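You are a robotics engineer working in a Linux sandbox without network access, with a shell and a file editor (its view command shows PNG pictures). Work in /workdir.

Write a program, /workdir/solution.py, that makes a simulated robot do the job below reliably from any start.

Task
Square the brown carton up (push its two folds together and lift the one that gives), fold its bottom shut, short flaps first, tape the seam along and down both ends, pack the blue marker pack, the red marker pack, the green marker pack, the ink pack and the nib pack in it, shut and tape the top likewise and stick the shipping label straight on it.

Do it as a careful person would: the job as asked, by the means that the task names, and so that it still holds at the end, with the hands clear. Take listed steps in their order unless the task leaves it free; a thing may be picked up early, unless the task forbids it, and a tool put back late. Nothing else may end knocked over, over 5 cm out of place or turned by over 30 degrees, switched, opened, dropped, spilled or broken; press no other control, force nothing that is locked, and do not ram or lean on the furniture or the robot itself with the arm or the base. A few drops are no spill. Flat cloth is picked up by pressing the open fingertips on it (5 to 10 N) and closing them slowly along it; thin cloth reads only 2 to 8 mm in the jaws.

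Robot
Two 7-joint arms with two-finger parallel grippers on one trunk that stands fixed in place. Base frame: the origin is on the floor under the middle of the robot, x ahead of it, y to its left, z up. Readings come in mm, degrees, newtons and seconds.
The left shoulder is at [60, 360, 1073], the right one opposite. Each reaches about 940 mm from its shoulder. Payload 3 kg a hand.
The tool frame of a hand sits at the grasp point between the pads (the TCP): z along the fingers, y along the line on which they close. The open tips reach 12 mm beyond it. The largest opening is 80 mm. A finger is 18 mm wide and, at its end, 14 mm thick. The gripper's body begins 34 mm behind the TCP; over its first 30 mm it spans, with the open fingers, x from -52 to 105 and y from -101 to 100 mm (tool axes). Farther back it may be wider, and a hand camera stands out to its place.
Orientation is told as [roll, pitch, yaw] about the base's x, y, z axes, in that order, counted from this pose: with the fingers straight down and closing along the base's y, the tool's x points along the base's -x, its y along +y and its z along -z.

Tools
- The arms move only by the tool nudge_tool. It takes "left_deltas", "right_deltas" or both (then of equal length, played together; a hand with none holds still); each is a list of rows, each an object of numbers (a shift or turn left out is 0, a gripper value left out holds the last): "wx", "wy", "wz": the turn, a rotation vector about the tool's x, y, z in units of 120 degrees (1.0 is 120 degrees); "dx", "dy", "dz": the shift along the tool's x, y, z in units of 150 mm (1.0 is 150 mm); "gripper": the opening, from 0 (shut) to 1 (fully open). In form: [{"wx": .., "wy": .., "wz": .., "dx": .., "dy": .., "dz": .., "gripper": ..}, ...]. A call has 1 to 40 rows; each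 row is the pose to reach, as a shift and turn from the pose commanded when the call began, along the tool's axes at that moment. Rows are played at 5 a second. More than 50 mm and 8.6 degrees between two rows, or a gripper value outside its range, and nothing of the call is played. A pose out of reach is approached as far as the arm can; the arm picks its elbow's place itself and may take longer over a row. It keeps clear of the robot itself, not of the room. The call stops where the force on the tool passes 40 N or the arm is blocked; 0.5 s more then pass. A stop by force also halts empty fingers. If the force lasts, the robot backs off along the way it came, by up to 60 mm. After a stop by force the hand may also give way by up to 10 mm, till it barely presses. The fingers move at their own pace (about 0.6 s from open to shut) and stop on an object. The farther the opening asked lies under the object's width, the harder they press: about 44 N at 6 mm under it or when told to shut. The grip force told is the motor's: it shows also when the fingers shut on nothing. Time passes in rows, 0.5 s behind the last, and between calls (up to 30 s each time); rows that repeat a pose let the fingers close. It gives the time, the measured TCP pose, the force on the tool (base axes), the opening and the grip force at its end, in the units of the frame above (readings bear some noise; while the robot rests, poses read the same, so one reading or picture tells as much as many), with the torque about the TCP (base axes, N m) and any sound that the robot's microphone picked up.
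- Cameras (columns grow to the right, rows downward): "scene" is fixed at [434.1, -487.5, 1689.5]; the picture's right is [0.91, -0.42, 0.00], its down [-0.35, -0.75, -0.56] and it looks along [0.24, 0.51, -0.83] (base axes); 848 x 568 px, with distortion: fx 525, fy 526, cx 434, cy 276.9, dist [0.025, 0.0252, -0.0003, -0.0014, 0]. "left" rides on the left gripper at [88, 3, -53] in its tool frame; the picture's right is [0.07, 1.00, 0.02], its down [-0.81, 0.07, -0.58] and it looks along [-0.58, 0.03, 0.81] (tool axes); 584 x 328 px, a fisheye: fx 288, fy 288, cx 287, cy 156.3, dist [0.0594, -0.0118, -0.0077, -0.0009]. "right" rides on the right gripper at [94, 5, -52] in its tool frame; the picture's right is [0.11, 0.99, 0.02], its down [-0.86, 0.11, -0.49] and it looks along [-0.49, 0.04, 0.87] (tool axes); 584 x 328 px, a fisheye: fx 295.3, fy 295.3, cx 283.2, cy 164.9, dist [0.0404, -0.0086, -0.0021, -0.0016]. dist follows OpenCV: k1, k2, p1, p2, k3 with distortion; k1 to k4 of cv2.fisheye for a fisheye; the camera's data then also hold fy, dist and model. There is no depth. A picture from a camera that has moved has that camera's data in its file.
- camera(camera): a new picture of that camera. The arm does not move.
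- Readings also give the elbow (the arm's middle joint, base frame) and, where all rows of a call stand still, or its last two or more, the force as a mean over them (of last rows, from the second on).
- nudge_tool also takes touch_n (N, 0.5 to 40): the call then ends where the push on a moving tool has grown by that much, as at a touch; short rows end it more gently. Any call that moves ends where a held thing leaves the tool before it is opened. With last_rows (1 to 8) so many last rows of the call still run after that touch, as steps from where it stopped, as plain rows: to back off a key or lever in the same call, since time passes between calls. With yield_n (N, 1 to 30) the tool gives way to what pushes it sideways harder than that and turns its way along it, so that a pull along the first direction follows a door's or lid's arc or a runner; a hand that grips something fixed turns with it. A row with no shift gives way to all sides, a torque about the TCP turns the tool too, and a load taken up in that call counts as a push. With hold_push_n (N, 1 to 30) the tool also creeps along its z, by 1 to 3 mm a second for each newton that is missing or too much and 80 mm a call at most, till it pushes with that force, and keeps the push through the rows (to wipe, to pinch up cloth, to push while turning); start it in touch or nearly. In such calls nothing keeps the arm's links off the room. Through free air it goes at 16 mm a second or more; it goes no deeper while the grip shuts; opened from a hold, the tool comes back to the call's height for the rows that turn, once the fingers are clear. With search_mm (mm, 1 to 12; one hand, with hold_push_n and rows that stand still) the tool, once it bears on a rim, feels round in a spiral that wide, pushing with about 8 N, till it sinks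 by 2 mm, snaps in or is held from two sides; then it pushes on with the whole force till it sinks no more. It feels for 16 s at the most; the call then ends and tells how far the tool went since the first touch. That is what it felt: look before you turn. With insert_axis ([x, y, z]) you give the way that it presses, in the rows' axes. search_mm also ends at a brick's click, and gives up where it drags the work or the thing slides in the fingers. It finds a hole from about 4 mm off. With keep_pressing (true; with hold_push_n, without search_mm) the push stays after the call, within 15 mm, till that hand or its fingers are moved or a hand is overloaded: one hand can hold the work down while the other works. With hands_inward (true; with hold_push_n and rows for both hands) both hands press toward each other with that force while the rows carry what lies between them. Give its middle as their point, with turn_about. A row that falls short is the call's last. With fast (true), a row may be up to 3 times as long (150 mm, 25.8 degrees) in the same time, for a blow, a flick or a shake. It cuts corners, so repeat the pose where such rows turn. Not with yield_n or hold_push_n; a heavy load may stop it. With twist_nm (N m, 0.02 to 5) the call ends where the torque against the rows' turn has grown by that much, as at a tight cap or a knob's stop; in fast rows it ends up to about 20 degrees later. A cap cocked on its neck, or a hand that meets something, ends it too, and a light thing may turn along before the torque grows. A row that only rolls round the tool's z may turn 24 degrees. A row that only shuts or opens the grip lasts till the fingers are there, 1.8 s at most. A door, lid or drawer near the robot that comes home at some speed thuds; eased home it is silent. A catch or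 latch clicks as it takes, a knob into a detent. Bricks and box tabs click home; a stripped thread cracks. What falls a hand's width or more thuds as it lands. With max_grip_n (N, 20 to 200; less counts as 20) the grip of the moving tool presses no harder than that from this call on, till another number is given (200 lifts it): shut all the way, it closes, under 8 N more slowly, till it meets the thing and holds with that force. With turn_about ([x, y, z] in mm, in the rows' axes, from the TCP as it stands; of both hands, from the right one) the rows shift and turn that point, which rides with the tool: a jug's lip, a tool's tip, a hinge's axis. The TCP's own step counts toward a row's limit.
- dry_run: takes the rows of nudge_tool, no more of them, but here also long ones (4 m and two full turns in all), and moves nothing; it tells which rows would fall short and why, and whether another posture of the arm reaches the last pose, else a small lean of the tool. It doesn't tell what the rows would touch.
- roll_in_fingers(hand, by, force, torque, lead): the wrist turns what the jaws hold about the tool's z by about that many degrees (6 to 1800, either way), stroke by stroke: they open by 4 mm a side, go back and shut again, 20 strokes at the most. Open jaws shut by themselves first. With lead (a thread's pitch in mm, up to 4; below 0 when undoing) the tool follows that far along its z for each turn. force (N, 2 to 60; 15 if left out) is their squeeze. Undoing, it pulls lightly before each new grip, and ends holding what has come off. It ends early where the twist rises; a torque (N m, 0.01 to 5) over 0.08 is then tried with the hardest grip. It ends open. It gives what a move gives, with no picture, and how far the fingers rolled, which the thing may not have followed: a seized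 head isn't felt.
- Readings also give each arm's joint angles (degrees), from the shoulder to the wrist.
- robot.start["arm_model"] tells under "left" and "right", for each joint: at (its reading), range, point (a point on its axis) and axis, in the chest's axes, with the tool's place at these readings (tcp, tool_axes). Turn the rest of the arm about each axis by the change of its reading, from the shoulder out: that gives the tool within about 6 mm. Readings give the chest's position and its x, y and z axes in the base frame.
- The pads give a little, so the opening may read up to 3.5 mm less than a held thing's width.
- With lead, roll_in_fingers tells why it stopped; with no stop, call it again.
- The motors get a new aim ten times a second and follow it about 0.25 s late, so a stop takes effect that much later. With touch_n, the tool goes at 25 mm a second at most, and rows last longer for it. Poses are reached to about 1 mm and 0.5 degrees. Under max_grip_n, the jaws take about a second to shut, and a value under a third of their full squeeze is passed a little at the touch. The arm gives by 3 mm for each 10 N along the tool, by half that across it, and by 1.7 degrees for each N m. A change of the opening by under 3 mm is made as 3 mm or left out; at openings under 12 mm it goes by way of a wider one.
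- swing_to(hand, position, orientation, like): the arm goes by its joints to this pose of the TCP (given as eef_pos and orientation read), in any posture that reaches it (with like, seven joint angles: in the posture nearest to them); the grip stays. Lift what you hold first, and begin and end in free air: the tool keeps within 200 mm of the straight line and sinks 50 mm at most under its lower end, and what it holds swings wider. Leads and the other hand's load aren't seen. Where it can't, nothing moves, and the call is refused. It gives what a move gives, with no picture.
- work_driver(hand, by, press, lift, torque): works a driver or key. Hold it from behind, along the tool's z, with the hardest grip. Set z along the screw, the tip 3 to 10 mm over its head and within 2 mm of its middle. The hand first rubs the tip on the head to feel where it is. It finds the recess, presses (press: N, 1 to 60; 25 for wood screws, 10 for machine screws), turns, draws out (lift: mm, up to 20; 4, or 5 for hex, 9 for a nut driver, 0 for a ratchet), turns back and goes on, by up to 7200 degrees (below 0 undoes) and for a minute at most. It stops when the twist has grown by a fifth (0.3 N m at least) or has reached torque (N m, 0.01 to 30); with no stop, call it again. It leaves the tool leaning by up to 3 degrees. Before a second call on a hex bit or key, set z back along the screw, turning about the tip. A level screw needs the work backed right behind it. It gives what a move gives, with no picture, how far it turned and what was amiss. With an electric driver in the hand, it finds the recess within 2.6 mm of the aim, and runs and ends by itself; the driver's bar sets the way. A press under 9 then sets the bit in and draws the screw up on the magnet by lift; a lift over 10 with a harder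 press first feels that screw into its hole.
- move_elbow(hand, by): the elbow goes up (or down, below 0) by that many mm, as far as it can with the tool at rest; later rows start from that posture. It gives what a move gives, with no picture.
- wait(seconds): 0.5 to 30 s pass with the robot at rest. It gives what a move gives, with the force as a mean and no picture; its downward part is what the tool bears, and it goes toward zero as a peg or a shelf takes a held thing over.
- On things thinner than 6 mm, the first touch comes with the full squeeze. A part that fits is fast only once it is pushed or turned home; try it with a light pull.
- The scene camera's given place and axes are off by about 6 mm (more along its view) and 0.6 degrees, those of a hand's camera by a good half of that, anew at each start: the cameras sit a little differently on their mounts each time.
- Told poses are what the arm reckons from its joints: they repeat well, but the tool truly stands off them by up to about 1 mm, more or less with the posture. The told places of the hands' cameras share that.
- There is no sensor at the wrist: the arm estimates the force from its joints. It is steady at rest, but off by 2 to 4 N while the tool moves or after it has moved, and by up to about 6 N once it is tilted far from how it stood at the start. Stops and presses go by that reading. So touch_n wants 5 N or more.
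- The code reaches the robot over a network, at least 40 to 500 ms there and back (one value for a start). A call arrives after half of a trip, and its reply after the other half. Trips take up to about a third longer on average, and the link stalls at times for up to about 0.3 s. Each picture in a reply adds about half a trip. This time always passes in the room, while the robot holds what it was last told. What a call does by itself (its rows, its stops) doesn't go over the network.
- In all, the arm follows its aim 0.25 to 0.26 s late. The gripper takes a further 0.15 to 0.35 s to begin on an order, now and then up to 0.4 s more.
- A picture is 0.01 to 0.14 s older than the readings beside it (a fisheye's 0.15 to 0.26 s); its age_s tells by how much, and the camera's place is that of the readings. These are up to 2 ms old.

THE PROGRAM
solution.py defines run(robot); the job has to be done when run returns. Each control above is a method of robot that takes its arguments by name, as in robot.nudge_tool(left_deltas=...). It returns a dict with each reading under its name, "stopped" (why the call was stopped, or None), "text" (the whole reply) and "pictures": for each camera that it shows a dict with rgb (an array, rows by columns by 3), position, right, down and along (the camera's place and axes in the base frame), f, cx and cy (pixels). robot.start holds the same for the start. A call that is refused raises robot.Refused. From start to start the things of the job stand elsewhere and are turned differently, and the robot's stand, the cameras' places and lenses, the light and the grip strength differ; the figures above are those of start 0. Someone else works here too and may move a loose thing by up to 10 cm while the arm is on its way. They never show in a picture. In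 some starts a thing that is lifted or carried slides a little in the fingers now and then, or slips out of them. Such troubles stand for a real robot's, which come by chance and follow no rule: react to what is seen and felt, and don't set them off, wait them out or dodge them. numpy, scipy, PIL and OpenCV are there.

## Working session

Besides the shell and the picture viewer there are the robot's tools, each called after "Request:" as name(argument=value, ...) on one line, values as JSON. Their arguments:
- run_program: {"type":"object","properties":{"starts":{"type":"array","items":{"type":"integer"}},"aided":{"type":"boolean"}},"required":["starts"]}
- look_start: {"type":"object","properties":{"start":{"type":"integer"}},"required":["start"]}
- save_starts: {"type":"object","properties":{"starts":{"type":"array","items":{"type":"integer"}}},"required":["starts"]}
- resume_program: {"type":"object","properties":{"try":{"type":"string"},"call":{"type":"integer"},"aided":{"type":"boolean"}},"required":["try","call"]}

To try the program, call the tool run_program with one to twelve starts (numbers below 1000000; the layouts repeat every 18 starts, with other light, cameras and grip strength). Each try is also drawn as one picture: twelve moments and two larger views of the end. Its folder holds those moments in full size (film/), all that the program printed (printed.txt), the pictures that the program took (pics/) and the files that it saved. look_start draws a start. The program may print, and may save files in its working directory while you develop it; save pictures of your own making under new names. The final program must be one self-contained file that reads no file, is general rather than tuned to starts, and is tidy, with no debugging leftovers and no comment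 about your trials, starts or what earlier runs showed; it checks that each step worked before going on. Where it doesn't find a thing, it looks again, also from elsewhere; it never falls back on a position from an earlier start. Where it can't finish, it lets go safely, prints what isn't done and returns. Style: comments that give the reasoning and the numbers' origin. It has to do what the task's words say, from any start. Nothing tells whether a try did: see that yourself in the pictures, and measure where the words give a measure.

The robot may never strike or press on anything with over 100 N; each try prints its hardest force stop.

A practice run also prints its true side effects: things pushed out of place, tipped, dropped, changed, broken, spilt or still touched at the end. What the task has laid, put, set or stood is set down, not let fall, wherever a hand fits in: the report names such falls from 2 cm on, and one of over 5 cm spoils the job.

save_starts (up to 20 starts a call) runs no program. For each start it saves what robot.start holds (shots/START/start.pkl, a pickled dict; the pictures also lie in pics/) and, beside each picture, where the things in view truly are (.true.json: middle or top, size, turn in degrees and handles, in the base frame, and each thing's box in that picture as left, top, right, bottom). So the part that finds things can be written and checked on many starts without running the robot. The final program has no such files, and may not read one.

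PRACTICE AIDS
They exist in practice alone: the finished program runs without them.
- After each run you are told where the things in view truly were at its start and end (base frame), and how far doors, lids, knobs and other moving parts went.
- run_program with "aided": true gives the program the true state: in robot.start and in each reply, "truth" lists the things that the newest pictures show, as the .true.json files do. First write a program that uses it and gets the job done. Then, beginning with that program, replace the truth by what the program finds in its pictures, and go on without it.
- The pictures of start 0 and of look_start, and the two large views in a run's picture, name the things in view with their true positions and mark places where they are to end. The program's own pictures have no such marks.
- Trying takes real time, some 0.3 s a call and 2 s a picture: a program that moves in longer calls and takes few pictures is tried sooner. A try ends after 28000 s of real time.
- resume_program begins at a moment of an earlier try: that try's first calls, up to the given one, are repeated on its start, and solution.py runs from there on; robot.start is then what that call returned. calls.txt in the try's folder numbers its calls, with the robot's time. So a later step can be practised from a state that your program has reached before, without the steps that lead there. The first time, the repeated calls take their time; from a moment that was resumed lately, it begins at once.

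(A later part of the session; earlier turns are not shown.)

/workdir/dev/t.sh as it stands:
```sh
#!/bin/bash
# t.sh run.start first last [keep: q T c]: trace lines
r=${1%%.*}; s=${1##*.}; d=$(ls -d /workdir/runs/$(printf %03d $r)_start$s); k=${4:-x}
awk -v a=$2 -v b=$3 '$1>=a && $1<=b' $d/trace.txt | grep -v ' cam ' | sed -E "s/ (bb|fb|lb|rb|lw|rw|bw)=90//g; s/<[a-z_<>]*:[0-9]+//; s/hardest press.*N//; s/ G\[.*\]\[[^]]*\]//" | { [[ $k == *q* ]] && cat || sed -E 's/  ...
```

```bash
cd /workdir/dev; cat src/40_poses.py; sed -n 72,260p src/50_job.py
```

```text
# ------------------------------------------------------------- hand poses, in each thing's frame

def squaring_poses(angle, squeeze, sink=0.0):
    """Both hands at the flat carton's folds, the right fold lifted till the walls stand at angle.

    Only the pads have friction, so the right hand is open and lifts with the pad of its outer
    finger. The left one is shut and leans out of the rising wall's way; the carton is walked to
    the right meanwhile, which keeps that hand's camera over the ground that the flat carton had.
    """
    walk = np.interp(angle, (20, 50, 85), (0, 45, 125))
    lean = np.interp(angle, (35, 85), (7, 33))
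    left = at(0, FOLD - squeeze / 2 - walk, 1.3 + 18 * sin(lean)) @ rx(-lean) @ rz(-90) @ DOWN @ at(9, 0, -12)
    fold = (150 - FOLD - 150 * cos(angle) - CARD * sin(angle) + squeeze / 2 - walk, 2.3 + 150 * sin(angle) - sink)
    return {'left': left, 'right': at(0, *fold) @ rx(5) @ DOWN @ at(0, 40, -12)}


def lying_pinch(angle):
    """Level fingers 26 mm over the lying carton's upper bottom flap."""
    return at(26 - TUBE / 2, -2 * HALF_W * cos(angle), 2 * HALF_W * sin(angle) + CARD / 2) @ ry(-90) @ rz(90) @ DOWN


def top_pinch(hinge, angle):
    """The same hold on the back flap of the standing carton."""
    return at(0, HALF_W, hinge) @ rx(angle) @ at(z=FLAP - 26) @ rz(180) @ DOWN


END_PINCH = at(HALF_L, 0, HINGE_TOP - CARD + FLAP - 26) @ rz(90) @ DOWN  # likewise on a short top flap


def clasp(side, gap):
    """Level fingertips on a long wall, this far off it; they stand 36 mm apart to pass on a turn."""
    return at(-65, side * (HALF_W + CARD / 2 + 12 + gap), 150) @ ry(-45) @ rx(-90 * side) @ rz(90 * side) @ DOWN


def fold_out_stroke(hand, side, angle):
    """Shut fingers inside a long top flap that is bent this far out. The far hand ends leaning
    toward the robot, for reach; each leans a little to its own side, away from the other arm."""
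    lean = np.interp(angle, (0, 110), (8, -10) if side == 1 else (25, 10))
    tip = apply(at(0, side * HALF_W, HINGE_TOP - 2) @ rx(-side * angle), (0, -10 * side, 55))
    return at(*tip) @ ry(-8 * SIDE[hand]) @ rx(-side * lean) @ rz(-90 * side) @ DOWN @ at(z=-9)


def side_pinch(hinge, side, angle, back=0.0):
    """Fingers along the hinge, on the near end of a long flap. Rolling the hand folds the flap
    without a sideways push, which would slide the light carton away."""
    lean = np.interp(angle, (-45, 0), (95, 78)) if side == 1 else 78  # saves reach at the far flap
    return at(-100 - back, side * HALF_W, hinge) @ rx(side * angle) @ at(z=62) @ ry(-lean) @ rz(180) @ DOWN


def short_flap_stroke(hinge, end):
    """Shut fingers come from outside and carry a short flap to about 115 degrees; it springs back
    to half of that. Each stage: tip inward and up from the hinge, and the outward lean that keeps
    the two palms apart. 30 mm off the seam, a long flap passes between palm and camera."""
    stages = [(-40, 110, 5), (-36, 56, 5), (-14, 54, 12), (12, 47, 28), (32, 34, 40), (42, 18, 44), (42, 6, 44), (40, -3, 44)]
    return [at(end * (HALF_L - inward), -30, hinge - CARD + up) @ ry(end * lean) @ rz(90) @ DOWN @ at(z=-12)
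            for inward, up, lean in stages]


def hold_shorts(hinge, tilt=0.0, out=54.0, up=1.0):
    """The open hand on both short flaps. Tilted, its far finger is down and the near one still up."""
    return at(out, -40, hinge - CARD + up) @ ry(tilt) @ rz(90) @ DOWN @ at(0, 54, -12)


# The flaps' tips are farther apart than the fingers open, so the far finger takes its flap down first.
HOLD_SHORTS = [(25, 68, 50), (25, 56, 30), (25, 41, 8), (18, 43, 6), (10, 49, 4), (0, 54, 1)]


def press_long(hinge, side, angle):
    """Both tips of the open hand on a long flap, 58 mm from its hinge."""
    tip = apply(at(15, side * HALF_W, hinge) @ rx(side * angle), (0, side * CARD / 2, 58))
    return at(*tip) @ at(0, 5 * side) @ rz(90) @ DOWN @ at(z=-12)


def straddle(hinge, up):
    """A finger on each long flap at the near end, leaning out of the tape gun's way."""
    return at(-80, 0, hinge + up) @ ry(-25) @ DOWN


def hold_top(hinge):
    """Shut fingers on the back long flap, leaning out of the tape gun's way."""
    return at(20, 48, hinge + 14) @ rx(-20) @ DOWN


# The gun is taken at the front of its handle, near its weight; farther back it swivels in the fingers.
GUN_GRIP = at(-43, -17, 31) @ ry(-8) @ DOWN


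def gun_rise(gun):
    """The gun is stood up on its nose, which the table bears, so that it hangs straight when it is
    lifted. That takes the wrist outward, so the nose is drawn back meanwhile, but only as far as
    the arm needs: near the table's edge, a gun that slipped would fall to the floor."""
    def pose(tilt, back, up):
        return gun @ at(145 - back * tilt / 55, -50, up) @ ry(tilt) @ at(-145, 50) @ GUN_GRIP

    back = next((back for back in range(0, 240, 10) if spare_reach('right', pose(55, back, 100)) > 15), 240)
    return [pose(tilt, back, tilt / 15) for tilt in range(0, 46, 5)] + [pose(55, back, 100)]


ROLLER_AT_END = HALF_L + CARD / 2 + 12  # the middle of the roller when it touches an end wall


def roller(along, height, lean):
    """The hand that holds the gun nose down with the middle of its roller at this point of the seam."""
    return at(along, 0, height) @ ry(lean + 90) @ rx(90) @ at(-141.5, 50.5, -29) @ GUN_GRIP


# Beside the carton's far end. The gun keeps a slant, so that it would fall on its proper side.
GUN_ASIDE = at(0, -220) @ roller(ROLLER_AT_END + 20, 115, 0) @ ry(-18)


def on_edge(gun):
    return abs(gun[2, 2]) < 0.5


def gun_hold(gun, point, higher=0, heading=0):
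    """The upright hand at this point of the gun, however that rests."""
    return at(*apply(gun, point)) @ at(z=higher) @ rz(yaw(gun) + heading) @ DOWN


def hanging_way(gun, heading=0):
    """Held at the very end of its handle, the gun swivels under the palm as that is raised round the nose."""
    return [gun_hold(gun, (150 - 280 * cos(tilt), -17, 29), 280 * sin(tilt), heading) for tilt in range(0, 71, 10)]


# The palm is wider than the carton and stops on its rim, with the TCP this high over the table.
DEEPEST = HINGE_TOP + 4 - 34

# Blue and red lie side by side, green on blue, ink and nibs on red. For each pack: how far from its
# end it is held, the hand's place along the seam (camera and palm have to pass the short flaps), its
# side, its heading (11 degrees bring a marker pack's far end to the wall), and the packs below it.
BERTHS = {'blue marker pack': (12, 48, 1, -11, 0), 'red marker pack': (12, -48, -1, 169, 0),
          'green marker pack': (12, 50, 1, -11, 1), 'ink pack': (44, -50, -1, 169, 1), 'nib pack': (57, 7, -1, -11, 1)}


def packing_poses(name, scale):
    """The hand on the pack as it lies, going into the carton, and letting go. A marker pack is taken
    at a slant, so that its far end has come down when the upright hand is as deep as it gets."""
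    inset, along, side, heading, below = BERTHS[name]
    length, width, height = np.array(PACKS[name][1]) * scale
    span = length - inset * scale
    above = DEEPEST - 2 * CARD - below * 22 * scale - height
    slant = np.degrees(np.arcsin(above / span)) if 'marker' in name else 0
    # 47 mm from the middle, the finger's thick root just clears the wall.
    berth = at(along, side * (47 - width / 2), DEEPEST) @ rz(heading) @ DOWN
    # Side by side, two packs fit only if each is brought right up to its wall once it is inside.
    snug = at() if below else at(-5, 4) @ rz(1)
    return at(span - length / 2, 0, height) @ ry(slant) @ DOWN, at(z=50) @ berth, berth @ snug


def shifting_grips(size, to_shoulder):
    """Holds anywhere along a pack, upright or leaning toward the shoulder for reach. The higher
    fingertip stays 8 mm under the pack's top."""
    length, width, height = size
    for lean, along in itertools.product((0, 7, 14, 20, 25, 30, 40), (0, 0.17, -0.17, 0.34, -0.34)):
        roll, pitch = -lean * sin(to_shoulder), lean * cos(to_shoulder)
        yield at(along * length, 0, height - 8 + 12 * cos(lean) - abs(width / 2 * sin(roll))) @ rx(roll) @ ry(pitch) @ DOWN


# The left camera sees the top and the near end, the right one the top and the far end.
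TAPE_VIEWS = {'left': at(-170, 10, 105) @ ry(-12) @ DOWN, 'right': at(205, -105, 150) @ rz(105) @ rx(-15) @ ry(-12) @ DOWN}

# The shutting fingers bend the label's free end up by 35 degrees; any flatter, the palm would meet the table.
LABEL_PINCH = at(-45, 0, 18) @ ry(-55) @ rz(90) @ DOWN

# High on its own side, the last joint in the middle of its range.
REST = {hand: at(450, 400 * side, 1080) @ rz(-45 * side) @ DOWN for hand, side in SIDE.items()}
            return drawn_in(hand, at(z=max(0, self.table + self.tallest + hang + 60 - hand_points(pose, 80)[:, 2].min())) @ pose)

        arms = self.arms
        low = [hand for hand in goals if not np.allclose(raised(hand, arms.aim[hand]), arms.aim[hand])]
        if low:
            arms.move({hand: raised(hand, arms.aim[hand]) for hand in low})
        # The hand whose goal is farther from the other hand goes first.
        for hand in sorted(goals, key=lambda hand: -norm(place(goals[hand][0] - arms.aim[OTHER[hand]]))):
            goal = goals[hand][0]
            start, end = arms.aim[hand], raised(hand, goal)
            before, after = np.array(arms.reply[hand + '_joint angles']), arms.posture(hand, goal)
            if not np.allclose(start, end) and not arms.swing(hand, end, after):
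                # A straight way then, turning as the joints would: the shortest turn may run into a stop.
                turns = {share: arms.tool(hand, before + share * (after - before)) for share in (0.25, 0.5, 0.75)}
                arms.move({hand: [raised(hand, at(*place(blend(start, end, share) - turn)) @ turn) for share, turn in turns.items()] + [end]})
        arms.move({hand: [(raised(hand, goal), gap), goal] for hand, (goal, gap) in goals.items()}, **options)

    def rest(self, *hands):
        self.travel({hand: (REST[hand], 80) for hand in hands})

    def pinch(self, hand, pose):
        self.arms.move({hand: pose}, step=10, settle=1)
        if not 0.8 < self.arms.grip(hand, 0) < 2 * CARD:
            self.let_go(hand)
            raise Setback('the fingers missed the flap')

    def let_go(self, hand, gap=30):
        self.arms.grip(hand, gap)
        self.arms.move({hand: self.arms.aim[hand] @ at(z=-50)}, step=15)

    # -- looking

    def look(self, aims):
        """aims: for each hand its attitude, the point that its camera is to look at, and from how far."""
        self.travel({hand: (self.eyes.viewpoint(hand, *aim), 80) for hand, aim in aims.items()}, settle=3)
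        return [self.eyes.shoot(hand, self.table) for hand in aims]

    def watch(self, height, hands=SIDE):
        """Looks at the carton from high on the hand's own side. The hand's heading there is the middle
        of its last joint's range, so every work pose is reached from it by the shortest turn."""
        target = place(self.box) + (0, 0, height)
        return self.look({hand: (rz(-60 * SIDE[hand]) @ ry(-height / 10) @ DOWN, target, 480) for hand in hands})

    def look_twice(self, hand, target, distance):
        return [self.look({hand: (rz(heading * SIDE[hand]) @ ry(10) @ DOWN, target, distance)})[0] for heading in (-90, -20)]

    def find(self, names, hand, distance, *other_looks):
        """Looks where these things were, and elsewhere for any that is missing. A thing that has
        moved gets a second look from near by."""
        self.rest(OTHER[hand])
        all_round = [lambda x=x, y=y: self.look_twice(hand, (x, y * SIDE[hand], self.table), 480) for x, y in ((680, 380), (850, 200), (620, 80))]
        for _ in range(3):
            before, missing = np.array([place(self.where[name]) for name in names]), set(names)
            for look in (lambda: self.look_twice(hand, before.mean(0) * (0.92, 1, 1), distance), *other_looks, *all_round):
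                views = look() if missing else []
                for name in sorted(missing):
                    with contextlib.suppress(Setback):
                        self.where[name] = self.locate(views, name)
                        missing.remove(name)
            if missing:
                raise Setback(f'the {min(missing)} is not to be found')
            if np.allclose(before, [place(self.where[name]) for name in names], atol=60):
                return

    def locate(self, views, name, around=None):
        """Finds a thing that lies on the table: anywhere on its side, or within 150 mm of a pose."""
        match, pose = self.best_match(views, *self.looks(name), around)
        if name == 'tape gun' and match < 0.8:
            match, pose = max(self.fallen_guns(views), key=lambda found: found[0])
        if match < 0.35:
            raise Setback(f'the {name} is not to be seen')
        return pose

    def fallen_guns(self, views):
        """The best match for each way the gun can rest. Its red handle tells its tape from the carton."""
        for rest in GUN_RESTS:
            parts = [HANDLE, ROLL, ROLLER] if rest[2, 2] > -0.5 else BESIDE_PLATE
            match, pose = self.best_match(views, 'red or brown', placed(rest, parts), *self.looks('tape gun')[2:])
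            yield match * (showing(views, 'red', pose @ rest, HANDLE) > 0.3), pose @ rest

    def best_match(self, views, colour, parts, floor, ys, yaws, around=None):
        xs = (430, 1130)
        if around is not None:
            xs, ys = ((c - 270, c + 270) for c in place(around)[:2])
        contrast, *guess = search(views, colour, parts, floor, xs, ys, yaws)
        (x, y, heading), match = fit(views, colour, lambda x, y, heading: placed(at(x, y, floor) @ rz(heading), parts),
                                     np.array(guess, float), np.array([5, 5, 3]))
        if colour == 'white' and contrast < 1.35:  # the corner of a larger white thing gives 1.1
            match = 0
        return match, at(x, y, floor) @ rz(heading)

    def confirm(self, name, *hands):
        """A last look before the hand goes down, as someone may have moved the thing meanwhile."""
        views, (colour, parts, *_) = [self.eyes.shoot(hand, self.table) for hand in hands], self.looks(name)
        old = self.where.get(name, self.box)
        new, outline = self.locate(views, name, old), np.vstack(parts)
        if norm(place(new - old)) > 10 and showing(views, colour, new, outline) > showing(views, colour, old, outline) + 0.1:
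            raise Setback(f'the {name} has been moved')

    def looks(self, name):
        if name == 'flat carton':
            return 'brown', FLAT, self.table, (-450, 500), range(-45, 46, 5)
        if name == 'tape gun':
            return 'red', [HUB, HANDLE], self.table, (-750, 100), range(-180, 180, 5)
        if name == 'label':
            return 'white', [LABEL], self.table + 75, (-680, -150), range(-60, 61, 6)
        colour, size = PACKS[name]
        corners = brick(*size) * self.scale
        # The white pack's sides, in shade, are as grey as the table: only its top counts.
        return colour, [corners[1::2] if colour == 'white' else corners], self.table, (min(place(self.box)[1] - 90, 0), 700), range(0, 180, 10)

    def obstacles(self, *but):
        shapes = {'tape gun': GUN, 'label': [FEEDER, LABEL], **{name: [brick(*size) * self.scale] for name, (_, size) in PACKS.items()}}
        return [(pose, part) for name, pose in self.where.items() if name not in but for part in shapes[name]]

    def on_table(self, points):
        return apply(inv(self.edge), points)[:, 0].min()

    def survey(self):
        """Five pictures by each hand, turned well apart. They overlap on the printed packs, which
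        serve to check both cameras. Each aim: heading, pitch, roll, y looked at, distance."""
        rounds = [((0, 0, 0, 300, 430), (0, 0, 0, -300, 430)),
                  ((45, 0, 0, 300, 450), (-45, 0, 0, -380, 450)),
                  ((-90, 0, 0, 180, 450), (90, 30, 0, -350, 380)),
                  ((-90, 35, 0, 380, 350), (90, 0, 0, -50, 430)),
                  ((-20, 0, -25, 280, 420), (50, -10, 0, 200, 450))]
        views = []
        for aims in rounds:
            views += self.look({hand: (rz(heading) @ ry(pitch) @ rx(roll) @ DOWN, (750, y, self.table), distance)
                                for hand, (heading, pitch, roll, y, distance) in zip(SIDE, aims)})
        errors = mount_errors(views, self.table + 20)
        self.eyes.error = {hand: self.eyes.error[hand] @ errors[hand] for hand in SIDE}
        for view in views:
            view.pose = view.pose @ errors[view.hand]
        flat = self.locate(views, 'flat carton')
        (x, y, self.table, heading), _ = fit(views, 'brown', lambda x, y, z, heading: placed(at(x, y, z) @ rz(heading), FLAT),
                                             np.r_[place(flat), yaw(flat)], np.array([4, 4, 6, 1]))
        self.box = at(x, y, self.table) @ rz(heading)
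        self.edge = near_edge(views, self.table)
        self.scale = np.median([self.measure(views, name) for name in PACKS if name != 'nib pack'])
        self.where = {name: self.locate(views, name) for name in (*PACKS, 'tape gun', 'label')}

    def measure(self, views, name):
        """A pack's true size over its nominal one."""
        pose, (colour, size) = self.locate(views, name), PACKS[name]
        return fit(views, colour, lambda x, y, scale: [apply(pose @ at(x, y), brick(*size) * scale)],
                   np.array([0, 0, 1.0]), np.array([2, 2, 0.04]))[0][2]

    # -- squaring up

    def room_at_folds(self, flat):
        first, last = squaring_poses(2, -16), squaring_poses(133, 0)
        hands = np.vstack([hand_points(flat @ first['left'], 0), hand_points(flat @ first['right'], 80)])
        reach = min(spare_reach(hand, flat @ poses[hand]) for poses in (first, last) for hand in SIDE)
        twist = spare_twist('right', flat @ lying_pinch(77)) - 8  # the carton may turn by 8 degrees as it opens
        return min(clearance(hands, self.obstacles()), reach, twist, self.on_table(apply(flat, brick(110, 2 * FOLD, 0))))

    def make_room(self):
        """Slides the flat carton under the fingertips to where both hands fit beside its folds."""
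        start, rim, obstacles = self.box, surface(np.vstack(FLAT)), self.obstacles()
        tight = min(clearance(apply(start, rim), obstacles), 5)

        def merit(goal):
            way = min(clearance(apply(blend(start, goal, share), rim), obstacles) for share in (0.15, 0.4, 0.7, 1))
            return (min(self.room_at_folds(goal), 16) + 2 * min(way - tight, 0)
                    - 0.02 * norm(place(goal) - place(start)) - 0.03 * abs(yaw(goal) - yaw(start)))

        goal = max((at(x, y) @ start @ rz(turn) for x in range(-120, 41, 20) for y in range(-60, 61, 10) for turn in range(-28, 15, 7)), key=merit)
        tips = at(-30, 0, 12) @ DOWN
        hand = max(SIDE, key=lambda hand: spare_reach(hand, start @ tips))
        self.travel({OTHER[hand]: (REST[OTHER[hand]], 80), hand: (at(z=200) @ start @ tips, 80)}, settle=3)
        self.confirm('flat carton', hand)
        self.arms.move({hand: at(z=40) @ start @ tips})
        self.arms.move({hand: at(z=10) @ start @ tips}, step=8, settle=2)
        self.arms.press(hand, DOWNWARD, 4, 20)
        self.arms.move({hand: goal @ inv(start) @ self.arms.aim[hand]}, step=8, turn=2, settle=2)
        self.arms.move({hand: at(z=150) @ goal @ tips})
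        self.box = goal

    def square_up(self):
        for attempt in range(4):
            self.box = self.locate(self.watch(0), 'flat carton')
            if attempt == 3 or self.room_at_folds(self.box) > 10 - 3 * attempt:
                break
            self.make_room()
        arms = self.arms
        beside = {hand: self.box @ pose for hand, pose in squaring_poses(2, -16).items()}
        self.travel({hand: (at(z=170) @ beside[hand], 80) for hand in SIDE}, settle=3)
        self.confirm('flat carton', *SIDE)
```

```bash
cd /workdir/dev; sed -n 260,548p src/50_job.py
```

```text
        self.confirm('flat carton', *SIDE)
        arms.move({hand: (at(z=30) @ beside[hand], 80 * (hand == 'right')) for hand in SIDE}, step=25)
        arms.move(beside, step=8, settle=2)
        # The folds are only 7 mm thick, so each hand feels for the table by itself.
        felt = {}
        for hand in SIDE:
            arms.press(hand, DOWNWARD, 3, 20)
            felt[hand] = hand_points(arms.pose(hand), arms.gap(hand))[:, 2].min()
            arms.move({hand: at(z=felt[hand] - self.table) @ beside[hand]})
        flat = {hand: at(z=felt[hand] - self.table) @ self.box for hand in SIDE}
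        self.table = np.mean(list(felt.values()))

        def lift(stages, hands=SIDE):
            arms.move({hand: [flat[hand] @ squaring_poses(*stage)[hand] for stage in stages] for hand in hands}, step=5, turn=3, settle=2)

        # 26 mm of overlap make about 23 N. The right fold then gives, and needs less the higher it gets.
        lift([(2, 26)])
        if min(norm(arms.lag(hand)) for hand in SIDE) < 4:
            raise Setback('the fingers missed the folds')
        lift([(4, 26, 1), (8, 23, 2), (14, 15, 3.5), (22, 10, 5), (32, 8, 5)])
        lift([(angle, 7, 5) for angle in range(40, 81, 10)] + [(88, 4, 11)])
        # The walls spring back by 56 degrees, so the right hand bends them on to just short of their stop.
        arms.move({'left': self.box @ at(0, 130, 170) @ inv(self.box) @ arms.aim['left']})
        lift([(angle, 0, np.interp(angle, (100, 120), (11, 7))) for angle in range(93, 134, 8)], ['right'])
        lift([(angle, -4, -6) for angle in range(125, 60, -10)], ['right'])
        arms.move({'right': at(0, -10, 120) @ arms.aim['right']})
        self.box = self.box @ at(0, -50, self.table - place(self.box)[2])
        self.tallest = 2 * HALF_W + CARD
        self.find_tube()

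    def find_tube(self):
        """Measures where the lying carton is, and tells how steeply its walls stand."""
        shape = lambda x, y, heading, angle: [apply(slid(self.box, x, y, heading), lying_tube(angle))]
        (x, y, heading, angle), match = fit(self.watch(70), 'brown', shape, np.array([0, 0, 0, 75.0]), np.array([15, 15, 5, 10]))
        if match < 0.75 or not 60 < angle < 110:
            raise Setback('the carton does not lie open')
        self.box = slid(self.box, x, y, heading)
        return angle

    # -- standing up

    def station(self, heading, needs, keep_free=()):
        """The carton's best place: on the table, clear of the things, and with each needed
        (hand, pose on the carton) within reach. The tightest of these margins counts the most."""
        rim, obstacles = surface(brick(2 * HALF_L, 2 * HALF_W, 20)), self.obstacles()
        hands = np.vstack([hand_points(pose, 30) for _, pose in needs])

        def merit(box):
            margins = [clearance(apply(box, rim), obstacles + list(keep_free)) - 10, self.on_table(apply(box, rim * (0.88, 1, 1))) + 5,
                       clearance(apply(box, hands), obstacles)]
            margins += [min(spare_reach(hand, box @ pose) / 2, 2 * spare_twist(hand, box @ pose)) for hand, pose in needs]
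            return -sum(np.exp(-margin / 12) for margin in margins)

        return max((at(x, y, self.table) @ rz(heading) for x in range(590, 701, 10) for y in range(-140, 161, 10)), key=merit)

    def folding_station(self):
        needs = [(hand, short_flap_stroke(self.hinge, -side)[-1]) for hand, side in SIDE.items()]
        needs += [('right', top_pinch(self.hinge, 0)), ('left', side_pinch(self.hinge, 1, 70, 50))]
        if self.hinge == HINGE_TOP:
            needs += [('left', packing_poses(name, self.scale)[2]) for name in PACKS]
        return self.station(ACROSS, needs)

    def stand_up(self):
        """The right hand takes the upper bottom flap and stands the carton on its open top."""
        angle = self.find_tube()
        self.hinge = HINGE_BOTTOM
        self.stand(self.box @ lying_pinch(angle), top_pinch(self.hinge, 0))
        self.box = self.box @ at(-HALF_W * cos(angle))

    def stand(self, flap, hold):
        """Takes the lying carton by the flap on top, lets it swing down and stands it across the table."""
        self.travel({'left': (REST['left'], 80), 'right': (flap @ at(z=-70), 50)})
        self.pinch('right', flap)
        self.box = self.folding_station()
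        # The hand rises as it turns down, so that the carton's lowest edge stays off the table.
        self.arms.move({'right': [at(z=rise) @ flap @ rx(-turn) for turn, rise in ((0, 15), (30, 120), (60, 170), (90, 170))]
                        + [at(z=85) @ self.box @ hold]}, step=20, turn=6, settle=2)
        self.arms.move({'right': self.box @ hold}, step=10, settle=2)
        self.let_go('right')
        self.tallest, self.longs, self.shorts = self.hinge + FLAP, (0, 0), (0, 0)

    # -- flaps

    def find_box(self):
        """Measures where the carton is, and how its long flaps stand."""
        shape = lambda x, y, heading, *longs: placed(slid(self.box, x, y, heading), standing_box(self.hinge, longs, self.shorts))
        for spread in (8, 20, 30):
            (x, y, heading, *longs), match = fit(self.watch(self.hinge), 'brown', shape, np.array([0.0, 0, 0, *self.longs]),
                                                 np.array([spread, spread, spread / 2, 8, 8]))
            self.box = slid(self.box, x, y, heading)
            if match > 0.4 and np.hypot(x, y) < 30:  # packs inside take up to half of the match
                self.longs = longs
                return
        raise Setback('the carton does not stand as it should')

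    def fold_shorts(self):
        """Both short flaps at once: the two pushes cancel, where one alone would slide or shear the
        carton. Going in between the long flaps, the short ones draw it fully square."""
        if self.hinge == HINGE_TOP:
            self.find_box()
        strokes = {hand: [self.box @ pose for pose in short_flap_stroke(self.hinge, -side)] for hand, side in SIDE.items()}
        self.travel({hand: (stroke[0], 0) for hand, stroke in strokes.items()})
        self.arms.move({hand: stroke[1] for hand, stroke in strokes.items()}, step=20)
        self.arms.move({hand: stroke[2:] for hand, stroke in strokes.items()}, step=7, turn=4, settle=2)
        lags = [norm(self.arms.lag(hand)) for hand in strokes]  # a free flap holds its hand off by 2 to 4 mm
        self.arms.move({hand: at(z=110) @ stroke[-1] for hand, stroke in strokes.items()}, step=20)
        if min(lags) < 1.2 or max(lags) > 7:
            self.find_box()
            raise Setback('a short flap was missed or has jammed')
        self.shorts = (55, 55)

    def hold_shorts_down(self):
        """A finger that misses its flap is wedged aside by the flap's tip, which tells where to try next."""
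        shift = -8 if self.hinge == HINGE_BOTTOM else 0  # the empty tube gives way by that much
        for _ in range(3):
            self.arms.move({'right': [self.box @ at(shift) @ hold_shorts(self.hinge, *stage) for stage in HOLD_SHORTS]}, step=7, settle=2)
            aside = self.arms.lag('right') @ self.box[:3, 0]
            if abs(aside) < 1.8:
                return
            self.arms.move({'right': self.box @ hold_shorts(self.hinge, up=70)}, step=15)
            shift -= 4 * np.sign(aside)
        raise Setback('the hand did not get on both short flaps')

    def fold_longs(self):
        """The short flaps have sprung half open and would block the long ones, so the open right
        hand holds both down until the first long flap covers them."""
        self.find_box()
        arms, box, hinge, (front, back) = self.arms, self.box, self.hinge, self.longs

        def roll(side, start, end):
            arms.move({'left': [box @ side_pinch(hinge, side, angle) for angle in np.linspace(start, end, 2 + int(abs(end - start) / 5))]}, settle=1)

        def crease(side):
            """The finger under the flap is in the way of the last 20 degrees, so the right hand takes over.
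            A flap that has been bent outward springs back farther and is pressed right down."""
            last = 94 if hinge == HINGE_TOP else 87
            arms.move({'right': [at(z=55) @ box @ press_long(hinge, side, 60), box @ press_long(hinge, side, 56)]}, step=15)
            self.let_go('left', 14)
            arms.move({'right': [box @ press_long(hinge, side, angle) for angle in (70, last)]}, step=5, settle=2)
            arms.move({'right': [box @ press_long(hinge, side, 55), at(z=70) @ box @ press_long(hinge, side, 45)]}, step=12)

        back = max(back, -45)  # the wrist rolls no farther out; the jaws draw a flap up that lies lower
        self.travel({'left': (box @ side_pinch(hinge, 1, back, 50), 36 - back / 2), 'right': (box @ hold_shorts(hinge, 25, 72, 120), 80)})
        self.pinch('left', box @ side_pinch(hinge, 1, back))
        self.hold_shorts_down()
        roll(1, back, 60)
        arms.move({'right': box @ hold_shorts(hinge, up=90)}, step=20)
        crease(1)
        arms.move({'left': (box @ side_pinch(hinge, -1, front, 50), 36)})
        self.pinch('left', box @ side_pinch(hinge, -1, front))
        roll(-1, front, 60)
        crease(-1)
        arms.move({'left': box @ side_pinch(hinge, -1, 20, 70)})  # off the last joint's stop
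        self.longs, self.shorts = (33, 33), (85, 85)

    def turn_box(self):
        """The right hand takes the back flap and slides the carton round for taping."""
        self.find_box()
        hold = top_pinch(self.hinge, min(self.longs[1], 36))  # leaning more, the palm would meet the front wall
        needs = [('right', roller(HALF_L + 40, self.hinge - 55, 0)), ('right', roller(-HALF_L - 40, self.hinge - 40, -50)),
                 ('left', hold_top(self.hinge))]
        goal = self.station(ALONG, needs, [(self.gun_place(self.obstacles('tape gun'), gun_rise), GUN_ROOM), (self.where['tape gun'], GUN_ROOM)])
        self.travel({'left': (REST['left'], 80), 'right': (self.box @ hold @ at(z=-55), 36)})
        self.pinch('right', self.box @ hold)
        self.arms.move({'right': [at(z=2) @ blend(self.box, goal, share) @ hold for share in np.linspace(0, 1, 16)] + [goal @ hold]}, step=10, settle=1)
        self.let_go('right')
        self.box = goal

    # -- taping

    def gun_place(self, obstacles, way):
        """Where the gun lies, if the hand has room to take it up that way there; else the nearest such place."""
        start, body = self.where['tape gun'], np.vstack([surface(part) for part in GUN])

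        def room(gun):
            poses = way(gun)
            swept = [apply(pose @ inv(poses[0]) @ gun, body) for pose in poses[::3]] + [hand_points(pose, 56) for pose in poses[::2]]
            between = [apply(blend(start, gun, share), body) for share in (0.3, 0.6)]
            return min(clearance(np.vstack(swept), obstacles), clearance(np.vstack(between), obstacles) + 5,
                       self.on_table(apply(gun, GUN[0])) - 60, *(spare_reach('right', poses[end]) - 5 for end in (0, -1)))

        if room(start) > 6:
            return start
        return max((slid(start, x, y, turn) for x in range(-280, 61, 20) for y in range(-120, 121, 15) for turn in (-20, -10, 0, 10, 20)),
                   key=lambda gun: min(room(gun), 16) - 0.02 * norm(place(gun - start)) - 0.03 * abs(yaw(inv(start) @ gun)))

    def around_gun(self):
        return self.obstacles('tape gun') + [(self.box, brick(2 * HALF_L, 2 * HALF_W + 10, self.tallest))]

    def grip_gun(self, grip):
        opening = 80 if on_edge(self.where['tape gun']) else 56
        self.travel({'right': (drawn_in('right', at(z=50) @ grip), opening)})
        self.arms.move({'right': grip}, step=10, settle=1)
        if not 16 < self.arms.grip('right', 0) < opening - 16:
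            self.let_go('right', opening)
            raise Setback('the fingers missed the tape gun')
        if self.gun_home is None:
            self.gun_home = self.where['tape gun']

    def slide_gun(self, goal):
        """By the handle, or else by the roller. Only the fingertips hold it, which keeps the palm
        higher than the label's feeder."""
        start, obstacles = self.where['tape gun'], self.around_gun()
        heading = wrap(yaw(start) - 45, 180) + 45 - yaw(start)  # of two ways round, the better for the last joint
        holds = [[gun_hold(gun, point, 0 if on_edge(gun) else higher, heading) for gun in (start, goal)]
                 for point, higher in (((-50, -17, 29), 18), ((-130, -17, 29), 18), ((145, -50, 29), 22))]
        grip, end = max(holds, key=lambda hold: min(min(spare_reach('right', pose), clearance(hand_points(pose, 56), obstacles), 2) for pose in hold))
        self.grip_gun(grip)
        self.arms.move({'right': end}, step=8, turn=3, settle=1)
        self.let_go('right', self.arms.gap('right') + 30)
        self.where['tape gun'] = goal

    def find_gun(self):
        self.find(['tape gun'], 'right', 400)
        return self.where['tape gun']

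    def clear_gun(self, way):
        """Gets the gun to where it can be taken up."""
        goal = self.gun_place(self.around_gun(), way)
        if goal is not self.where['tape gun']:
            self.slide_gun(goal)
            self.find_gun()
        return self.where['tape gun']

    def turn_gun(self):
        """Hangs a fallen gun from the fingers and lays it down nose outward. An overturned one hangs
        nose inward and is swung through under the hand."""
        gun = self.clear_gun(hanging_way)
        goal, overturned = self.gun_home @ at(-80), gun[2, 2] < 0
        turn = wrap(yaw(goal) + 180 * overturned - yaw(gun) + 20) - 20
        heading = 180 * (turn > 100)  # keeps the last joint within its range
        up, down = hanging_way(gun, heading), hanging_way(goal, heading + 180 * overturned)[::-1]
        self.grip_gun(up[0])
        self.arms.move({'right': up}, step=15)
        shift = place(down[0] - up[-1])[:2]
        self.carry_gun(*(at(z=110) @ slid(up[-1], *shift * share, turn * share) for share in np.linspace(0, 1, 5)))
        leans = np.array((55, 55, 50, 40, 30, 20, 10, 0)) * overturned
        down = [at(*place(pose)) @ rz(yaw(goal)) @ ry(-lean) @ rz(-yaw(goal)) @ at(*-place(pose)) @ pose for pose, lean in zip(down, leans)]
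        self.carry_gun(at(z=30) @ down[0])
        self.arms.move({'right': down + [self.gun_home @ inv(goal) @ down[-1]]}, step=12, settle=1)
        self.let_go('right', 56)

    def tip_gun(self):
        """A gun that has landed on edge is taken by its roll, where it balances, and set down leaning
        past its tipping point (22 degrees), so that it lies down on its proper side."""
        grip = gun_hold(self.clear_gun(lambda gun: [gun_hold(gun, AXLE, 34)]), AXLE, 34)
        side = -np.sign(self.where['tape gun'][2, 1])
        leaning = self.gun_home @ at(40, 52 * side) @ rx(30 * side) @ at(0, 29 * side, place(grip)[2] - self.table) @ DOWN
        self.grip_gun(grip)
        self.travel({'right': (at(z=60) @ leaning, None)}, hang=90)
        self.arms.move({'right': leaning}, step=6, settle=1)
        self.let_go('right', 80)

    def fetch_gun(self):
        """Finds the gun, and sees to it that it lies on its proper side with the handle toward the robot."""
        for _ in range(4):
            gun = self.find_gun()
            if self.gun_home is None or gun[2, 2] > 0.5 and abs(yaw(gun)) < 65:
                return
            if on_edge(gun):
                self.tip_gun()
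            else:
                self.turn_gun()
            self.where['tape gun'] = self.gun_home
        raise Setback('the tape gun does not lie as it should')

    def take_gun(self):
        self.find_box()
        self.fetch_gun()
        gun = self.clear_gun(gun_rise)
        self.grip_gun(gun @ GUN_GRIP)
        self.gun_slip = 0.0
        self.arms.move({'right': gun_rise(gun)}, step=30, settle=1)

    def carry_gun(self, *stops):
        """Through free air. Half way through a turn the wrist is farther out than at either end."""
        legs = itertools.pairwise((self.arms.aim['right'], *stops))
        self.arms.move({'right': [drawn_in('right', blend(*leg, share)) for leg in legs for share in (0.25, 0.5, 0.75, 1)]}, step=30, turn=7)

    def roll(self, *stops, step=4, twist=0):
        """Each stop: the roller's place along the seam, its height, and the gun's lean."""
        self.arms.move({'right': [self.box @ roller(*stop) @ at(self.gun_slip) @ rz(twist) for stop in stops]}, step=step, turn=4, settle=2)

    def tape_end(self, end, depths, lean):
        """Rolls over an end wall with about 4 N. Tape comes off with a rip every 20 mm; where none is
        heard, the wrist turns on. That prises weak jaws open a little, and then they pass on more force."""
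        arms, twist, heights = self.arms, 0, self.hinge - np.array(depths)
        self.roll((end * (ROLLER_AT_END + 5), heights[0], lean), step=12)
        lever, free, rips = place(roller(0, 0, lean))[2] / 1000, arms.torque('right'), arms.heard.count('rip')
```

```bash
cd /workdir; ls runs | tail -5; ls runs/096*/ runs/096*/film | head -40; tail -15 runs/096*/calls.txt; cat dev/x.py; cat dev/src/30_vision.py
```

```text
092_start135
093_start135
094_start135
095_start135
096_start135
runs/096_start135/:
calls.txt
film
film.png
log.txt
pics
printed.txt
shots.pkl
solution.py
trace.txt

runs/096_start135/film:
00_258s.png
01_273s.png
02_289s.png
03_304s.png
04_322s.png
05_341s.png
06_341s.png
07_360s.png
08_379s.png
09_401s.png
10_423s.png
11_442s.png
226 413.8 s nudge_tool
227 415.5 s nudge_tool
228 418.6 s swing_to
229 420.5 s nudge_tool
230 420.6 s camera
231 423.0 s swing_to
232 424.6 s nudge_tool
233 424.6 s camera
234 429.9 s swing_to
235 432.6 s nudge_tool
236 434.4 s nudge_tool
237 435.7 s nudge_tool
238 437.3 s nudge_tool
239 440.7 s swing_to
240 442.1 s nudge_tool

def carton(s):
    return ''.join(f" g{_I(x['centre'])},{x['yaw']:.0f},{x.get('tilt')}" for x in s.fresh if x['name'] == 'red tape gun')[:40]
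Spy.carton = carton
def extra(job):
    SPY.step = 'tap'
    for k in DROPS:
        if not any(job.attempt('take', job.take_gun) for _ in range(2)): return
        a = job.arms.aim['right']; b = job.box @ GUN_ASIDE
        if k == 0: job.carry_gun(blend(a, b, 0.3) @ ry(40))
        if k == 1: job.carry_gun(b)
        if k == 2: job.carry_gun(blend(a, b, 0.6))
        if k == 3: job.carry_gun(b); job.roll((ROLLER_AT_END + 16, 130, 0), step=30)
        if k == 4: job.carry_gun(blend(a, b, 0.1))
        job.arms.grip('right', 60); job.back_off()
        print('DROP', k, SPY.n, SPY.carton())
        if not any(job.attempt('fetch', job.fetch_gun) for _ in range(2)): return
        print('FETCHED', SPY.n, SPY.carton())
DROPS = (1, 3, 2, 4)


# -------------------------------------------------------------------------------------- vision

# Middle and half width of the hue, and the saturation of an edge pixel that is half table.
HUES = {'brown': (29, 16, 0.27), 'red': (0, 18, 0.42), 'green': (138, 35, 0.27),
        'blue': (219, 30, 0.33), 'yellow': (50, 13, 0.5), 'red or brown': (13, 31, 0.38)}


def camera_pose(picture):
    pose = at(*picture['position'])
    axes = np.column_stack([picture[key] for key in ('right', 'down', 'along')])
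    pose[:3, :3] = Rotation.from_matrix(axes).as_matrix()
    return pose


def ramp(value, width):
    return np.clip(0.5 + value / width, 0, 1).astype(np.float32)


def filled(shape, outlines):
    """A mask with the convex hull of each set of picture points filled in."""
    mask = np.zeros(shape, np.uint8)
    for points in outlines:
        cv2.fillConvexPoly(mask, cv2.convexHull(np.round(points * 16).astype(np.int32)), 1, shift=4)
    return mask


def sheet(xs, ys, z):
    """A level grid of points, x along its columns and y along its rows."""
    return np.dstack(np.broadcast_arrays(*np.meshgrid(xs, ys), float(z)))


class View:
    """One picture of a hand's fisheye camera."""

    def __init__(self, hand, picture, tool, gap):
        self.hand, self.rgb, self.pose = hand, picture['rgb'].astype(np.float32), camera_pose(picture)
        self.lens = np.array([[picture['f'], 0, picture['cx']], [0, picture['fy'], picture['cy']], [0, 0, 1]])
        self.dist = np.array(picture['dist'], float)
        fingers = [np.vstack([block((-12, 12), (s * (gap / 2 - 5), s * (gap / 2 + 20)), (16,)),
                              block((-16, 16), (s * (gap / 2 - 5), s * (gap / 2 + 40)), (-25,))]) for s in (1, -1)]
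        self.clear = 1 - filled(self.rgb.shape[:2], [self.pixels(apply(tool, f)) for f in fingers]).astype(np.float32)

    def pixels(self, points):
        x, y, z = np.moveaxis(apply(inv(self.pose), points), -1, 0)
        off = np.hypot(x, y) + 1e-9
        angle = np.arctan2(off, z)
        scale = angle * np.polyval(np.r_[self.dist[::-1], 1], np.minimum(angle, 1.3) ** 2) / off
        return np.stack([x * scale, y * scale], -1) * np.diag(self.lens)[:2] + self.lens[:2, 2]

    def sample(self, layer, points):
        return cv2.remap(layer, self.pixels(points).astype(np.float32), None, cv2.INTER_LINEAR)

    def balance(self, table):
        """Scales the colours so that the grey table top reads 1: that takes out light and colour cast."""
        ground = sheet(range(540, 950, 10), range(-550, 550, 10), table)
        seen = self.sample(self.rgb, ground)[self.sample(self.clear, ground) > 0.99]
        grey = seen[seen[:, 0] < 1.25 * seen[:, 2]]
        self.rgb = self.rgb / np.median(grey if len(grey) > 50 else self.rgb.reshape(-1, 3), axis=0)

    def evidence(self, colour):
        """+1 where the picture has this colour, -1 where it has not, 0 behind the hand's own fingers."""
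        hue, saturation, value = cv2.split(cv2.cvtColor(cv2.GaussianBlur(self.rgb, (0, 0), 0.6), cv2.COLOR_RGB2HSV))
        if colour == 'white':
            brightest = np.maximum(cv2.dilate(value, None, iterations=25), 2)
            mask = ramp(value / brightest - 0.76, 0.4) * ramp(0.28 - saturation, 0.1)
        else:
            middle, width, least = HUES[colour]
            glare = np.maximum(value, 1) if 'brown' not in colour else 1  # on glossy things it adds white
            mask = ramp(saturation * glare - least, 0.25) * ramp(width - abs(wrap(hue - middle)), 6)
        if 'brown' not in colour:  # all other things are convex, so what print and glare take out is filled in
            outlines = cv2.findContours((mask > 0.6).astype(np.uint8), cv2.RETR_EXTERNAL, cv2.CHAIN_APPROX_SIMPLE)[0]
            # The floor may be white as well; it shows as a patch over half the picture's height or width.
            things = [points for points in outlines if colour != 'white' or all(np.ptp(points[:, 0], axis=0) < (290, 200))]
            mask = np.maximum(mask, filled(mask.shape, things))
        return (2 * mask - 1) * self.clear


def from_above(views, colour, points):
    """The mean evidence of the views at these points."""
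    seen = sum(view.sample(view.clear, points) for view in views)
    return sum(view.sample(view.evidence(colour), points) for view in views) / np.maximum(seen, 1)


def showing(views, colour, pose, corners):
    """The mean evidence on the top of a block."""
    low, high = corners.min(0), corners.max(0)
    return from_above(views, colour, apply(pose, sheet(*np.linspace(low, high, 30).T[:2], high[2]))).mean()


def search(views, colour, parts, floor, xs, ys, yaws):
    """Slides the thing's plan over the views. The best pose has the colour inside and none around.
    Returns that contrast (2 at best) and the pose as x, y, heading."""
    cell = 3
    xs, ys = np.arange(*xs, cell), np.arange(*ys, cell)
    plan = from_above(views, colour, sheet(xs, ys, floor + np.vstack(parts)[:, 2].mean()))
    half = int(norm(np.vstack(parts)[:, :2], axis=1).max() / cell) + 8
    found = []
    for angle in yaws:
        inside = filled((2 * half + 1,) * 2, [apply(rz(angle), part)[:, :2] / cell + half for part in parts])
        around = cv2.dilate(inside, None, iterations=7) - cv2.dilate(inside, None, iterations=2)
        match = cv2.filter2D(plan, -1, inside / inside.sum() - around / around.sum())
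        _, best, _, (column, row) = cv2.minMaxLoc(match)
        found.append((best, xs[column], ys[row], angle))
    return max(found)


def fit(views, colour, shape, guess, spread):
    """Varies shape's arguments until its outline covers the most of the colour and the least else.
    shape gives convex parts in the base frame; spread is the first step of each argument.
    Returns the arguments and the mean evidence within the outline (1 is a full match)."""
    points = np.vstack(shape(*guess))
    middle = (points.min(0) + points.max(0)) / 2
    reach = norm(points - middle, axis=1).max() + 4 * max(spread)
    crops = []
    for view in views:  # redrawn as by a pinhole camera aimed at the thing, so straight edges stay straight
        ray = middle - place(view.pose)
        camera = at(*place(view.pose)) @ rz(bearing(ray)) @ ry(np.degrees(np.arccos(ray[2] / norm(ray)))) @ rz(20)
        half = int(500 * min(reach / norm(ray), 0.8))
        grid = np.arange(-half, half + 1)
        crop = view.sample(view.evidence(colour), apply(camera, sheet(grid, grid, 500)))
        if crop.any():
            crops.append((inv(camera), half, crop))

    def covered(steps):
        parts = shape(*guess + steps * spread)
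        for to_camera, half, crop in crops:
            outlines = [500 * p[:, :2] / p[:, 2:] + half for p in (apply(to_camera, part) for part in parts)]
            yield crop[filled(crop.shape, outlines).view(bool)]

    steps = np.zeros(len(guess))
    for size in (1, -0.5, 0.2):
        simplex = np.vstack([steps, steps + size * np.eye(len(steps))])
        steps = minimize(lambda s: -sum(float(c.sum()) for c in covered(s)), steps, method='Nelder-Mead',
                         options={'initial_simplex': simplex, 'xatol': abs(size) / 12, 'fatol': np.inf}).x
    inside = np.concatenate([[0], *covered(steps)])
    return guess + steps * spread, inside.sum() / max(np.count_nonzero(inside), 200)


def mount_errors(views, height):
    """The cameras sit a few mm off their told places. Rays to the same detail from several views
    have to meet; this gives the shift and turn of each camera that makes them do so."""
    ground = sheet(range(450, 1100), range(-600, 600), height)
    sift, details = cv2.SIFT_create(600, contrastThreshold=0.012, enable_precise_upscale=True), []
    for view in views:  # in plans of the table the details stand the same way up in all views
        grey = np.clip(110 * np.sqrt(view.sample(view.rgb, ground).mean(2)), 0, 255).astype(np.uint8)
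        usable = cv2.erode((view.sample(view.clear, ground) > 0.99).astype(np.uint8), None, iterations=12)
        spots = {spot.pt: cv2.KeyPoint(*spot.pt, spot.size, 0, 0, spot.octave) for spot in sift.detect(grey, usable)}
        spots, looks = sift.compute(grey, [spot for spot in spots.values() if spot.size < 14])
        details.append((np.array([(*spot.pt, 0) for spot in spots]).reshape(-1, 3) + ground[0, 0], looks))
    pairs = []
    for (i, (here, a)), (j, (there, b)) in itertools.combinations(enumerate(details), 2):
        if len(here) and len(there):
            near = (norm(here[:, None] - there, axis=2) < 70).astype(np.uint8)
            pairs += [(i, j, *here[m[0].queryIdx], *there[m[0].trainIdx]) for m in cv2.BFMatcher().knnMatch(a, b, 2, near)
                      if len(m) == 2 and m[0].distance < min(0.75 * m[1].distance, 260)]
    if len(pairs) < 60:
        raise Setback('too few details to check the cameras by')
    pairs = np.array(pairs)

    def errors(x):
        return {hand: at(*x[6 * n:6 * n + 3] * 3) @ turned(x[6 * n + 3:6 * n + 6] * 0.35) for n, hand in enumerate(SIDE)}

    def misses(x, limit):
        error = errors(x)
        change = np.array([view.pose @ error[view.hand] @ inv(view.pose) for view in views])
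        eyes, rays = np.array([place(view.pose) for view in views]), []
        for index, points in ((pairs[:, 0].astype(int), pairs[:, 2:5]), (pairs[:, 1].astype(int), pairs[:, 5:])):
            rays += [np.einsum('nij,nj->ni', change[index, :3, :3], p) + change[index, :3, 3] for p in (eyes[index], points)]
        across = np.cross(rays[1] - rays[0], rays[3] - rays[2])
        miss = np.sum((rays[2] - rays[0]) * across, 1) / norm(across, axis=1)
        # False pairs count no more than limit. x is in units of the told error and is itself kept small.
        return np.r_[miss / np.hypot(1, miss / limit), 0.7 * x]

    x = np.zeros(12)
    for limit in (4, 1.5, 0.7):
        x = least_squares(misses, x, args=(limit,)).x
    return errors(x)


def near_edge(views, table):
    """The table's near edge, as a pose with x pointing onto the table: the sharpest long step from
    the lighter floor to the dark top."""
    found = []
    for angle in range(-14, 15):
        ground = apply(at(500, 0, 0) @ rz(angle), sheet(range(-120, 120, 2), range(-400, 400, 8), table))
        steps = []
        for view in views:
            light = np.log(view.sample(view.rgb[..., 2], ground) + 0.1)
            light[view.sample(view.clear, ground) < 0.99] = np.nan
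            steps.append(np.clip(light[:, :-3] - light[:, 3:], -0.15, 0.15))
        profile = np.nansum(steps, axis=(0, 1))
        found.append((profile.max(), angle, 2 * profile.argmax() - 117))
    _, angle, x = max(found)
    return at(500, 0, table) @ rz(angle) @ at(x)


def bare_places(views, lid):
    """Counts the places along the seam and 50 mm down both ends that look no different from the card
    beside them. Tape is more orange, or paler where it glares. lid lies in the middle of the top."""
    end = HALF_L + CARD / 2
    places = [lid @ at(along) for along in np.linspace(-102, 102, 12)]
    places += [lid @ at(s * end, 0, -down) @ ry(s * 90) for s in (1, -1) for down in (12, 30, 48)]
    patches = [sheet(range(-4, 5), np.r_[-far:-near, near:far], 0) for near, far in ((7, 16), (32, 42))]

    def taped(view, spot):
        inside, beside = (view.sample(view.rgb, apply(spot, patch)).mean((0, 1)) + 0.05 for patch in patches)
        in_sight = apply(inv(spot), place(view.pose))[2] > 0 and all(view.sample(view.clear, apply(spot, p)).all() for p in patches)
        return in_sight and norm(np.log(inside / beside)) > 0.15

    return sum(not any(taped(view, spot) for view in views) for spot in places)


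class Eyes:
    def __init__(self, robot, arms):
        self.robot, self.arms = robot, arms
        self.mount = {hand: inv(arms.pose(hand)) @ camera_pose(robot.start['pictures'][hand]) for hand in SIDE}
        self.error = {hand: at() for hand in SIDE}

    def viewpoint(self, hand, attitude, target, distance):
        """The hand's pose, turned as given, from which its camera looks at target."""
        return drawn_in(hand, at(*target - apply(attitude @ self.mount[hand], (0, 0, distance))) @ attitude)

    def shoot(self, hand, table):
        view = View(hand, self.robot.camera(camera=hand)['pictures'][hand], self.arms.pose(hand), self.arms.gap(hand))
        view.pose = view.pose @ self.error[hand]
        view.balance(table)
        return view
```

View /workdir/runs/096_start135/film/11_442s.png

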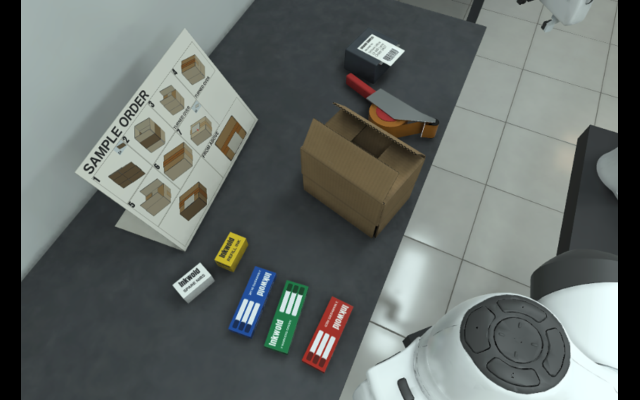

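```bash
cd /workdir; dev/t.sh 96.135 232 240 q | cut -c1-260; tail -8 runs/096_start135/log.txt | cut -c1-250
```

```text
232 travel:817 R[594,-279,363] e[-0.1,-0.1,0.1] F[0,-2,1] g79.9 q[9,3,0,106,-2,80,-10] g[710,-279,777],155,176
234 travel:813 R[820,-350,323] swing e[0.4,0.1,-0.0] F[-1,0,1] t5.3 q[0,45,2,51,-2,84,-153] g[710,-279,777],155,176
235 travel:817 R[820,-350,68] e[-0.6,-0.9,18.8] F[0,1,3] g55.8 q[0,55,2,69,-2,56,-153] g[710,-279,777],155,176 !! stopped in row 8 (right hand): the force on the tool passed its limit at 110 N (the readings are from afte
236 let_go:829 R[819,-351,87] e[-0.1,0.0,0.0] F[-1,0,1] g64.0 q[0,55,2,69,-2,57,-153] g[710,-279,777],155,176
237 let_go:830 R[819,-351,137] e[0.4,0.0,-0.7] F[-1,0,0] g64.0 q[-1,51,2,69,-2,61,-153] g[710,-279,777],155,176
238 travel:807 R[819,-351,323] e[0.3,-0.7,-0.5] F[0,-1,0] g64.0 q[-1,45,4,51,-3,84,-153] g[710,-279,777],155,176
239 travel:813 R[450,-400,329] swing e[0.4,-0.2,0.5] F[-1,-1,0] t3.4 q[-1,-28,-5,145,-2,63,-49] g[710,-279,777],155,176
240 travel:817 R[450,-400,329] e[0.5,-0.3,0.6] F[-1,-1,1] g79.9 q[-1,-28,-5,145,-2,63,-49] g[710,-279,777],155,176
DROP 1 179 
  tape gun: [832,-326,162] m-0.28 find err [1.6,-0.4,68.7,-0.7]
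  tape gun: [833,-330,163] m-0.35 find err [2.7,1.5,70.7,-0.4]
fetch: the fingers missed the tape gun
  tape gun: [847,-342,162] m-0.27 find err [2.1,-0.6,69.7,-0.3]
  tape gun: [712,-280,155] m-0.23 find err [1.5,-1.2,69.7,-0.4]
  NOTE 235 ['travel:817', 'grip_gun:1181'] stopped in row 8 (right hand): the force on the tool passed its limit at 110 N (the readings are from after the stop); the commanded pose is now the m
fetch: the arm stopped (stopped in row 8 (right hand): the force on the tool passed its limit at 110 N (the readings are from after the stop); the commanded pose is now the measured one)
```

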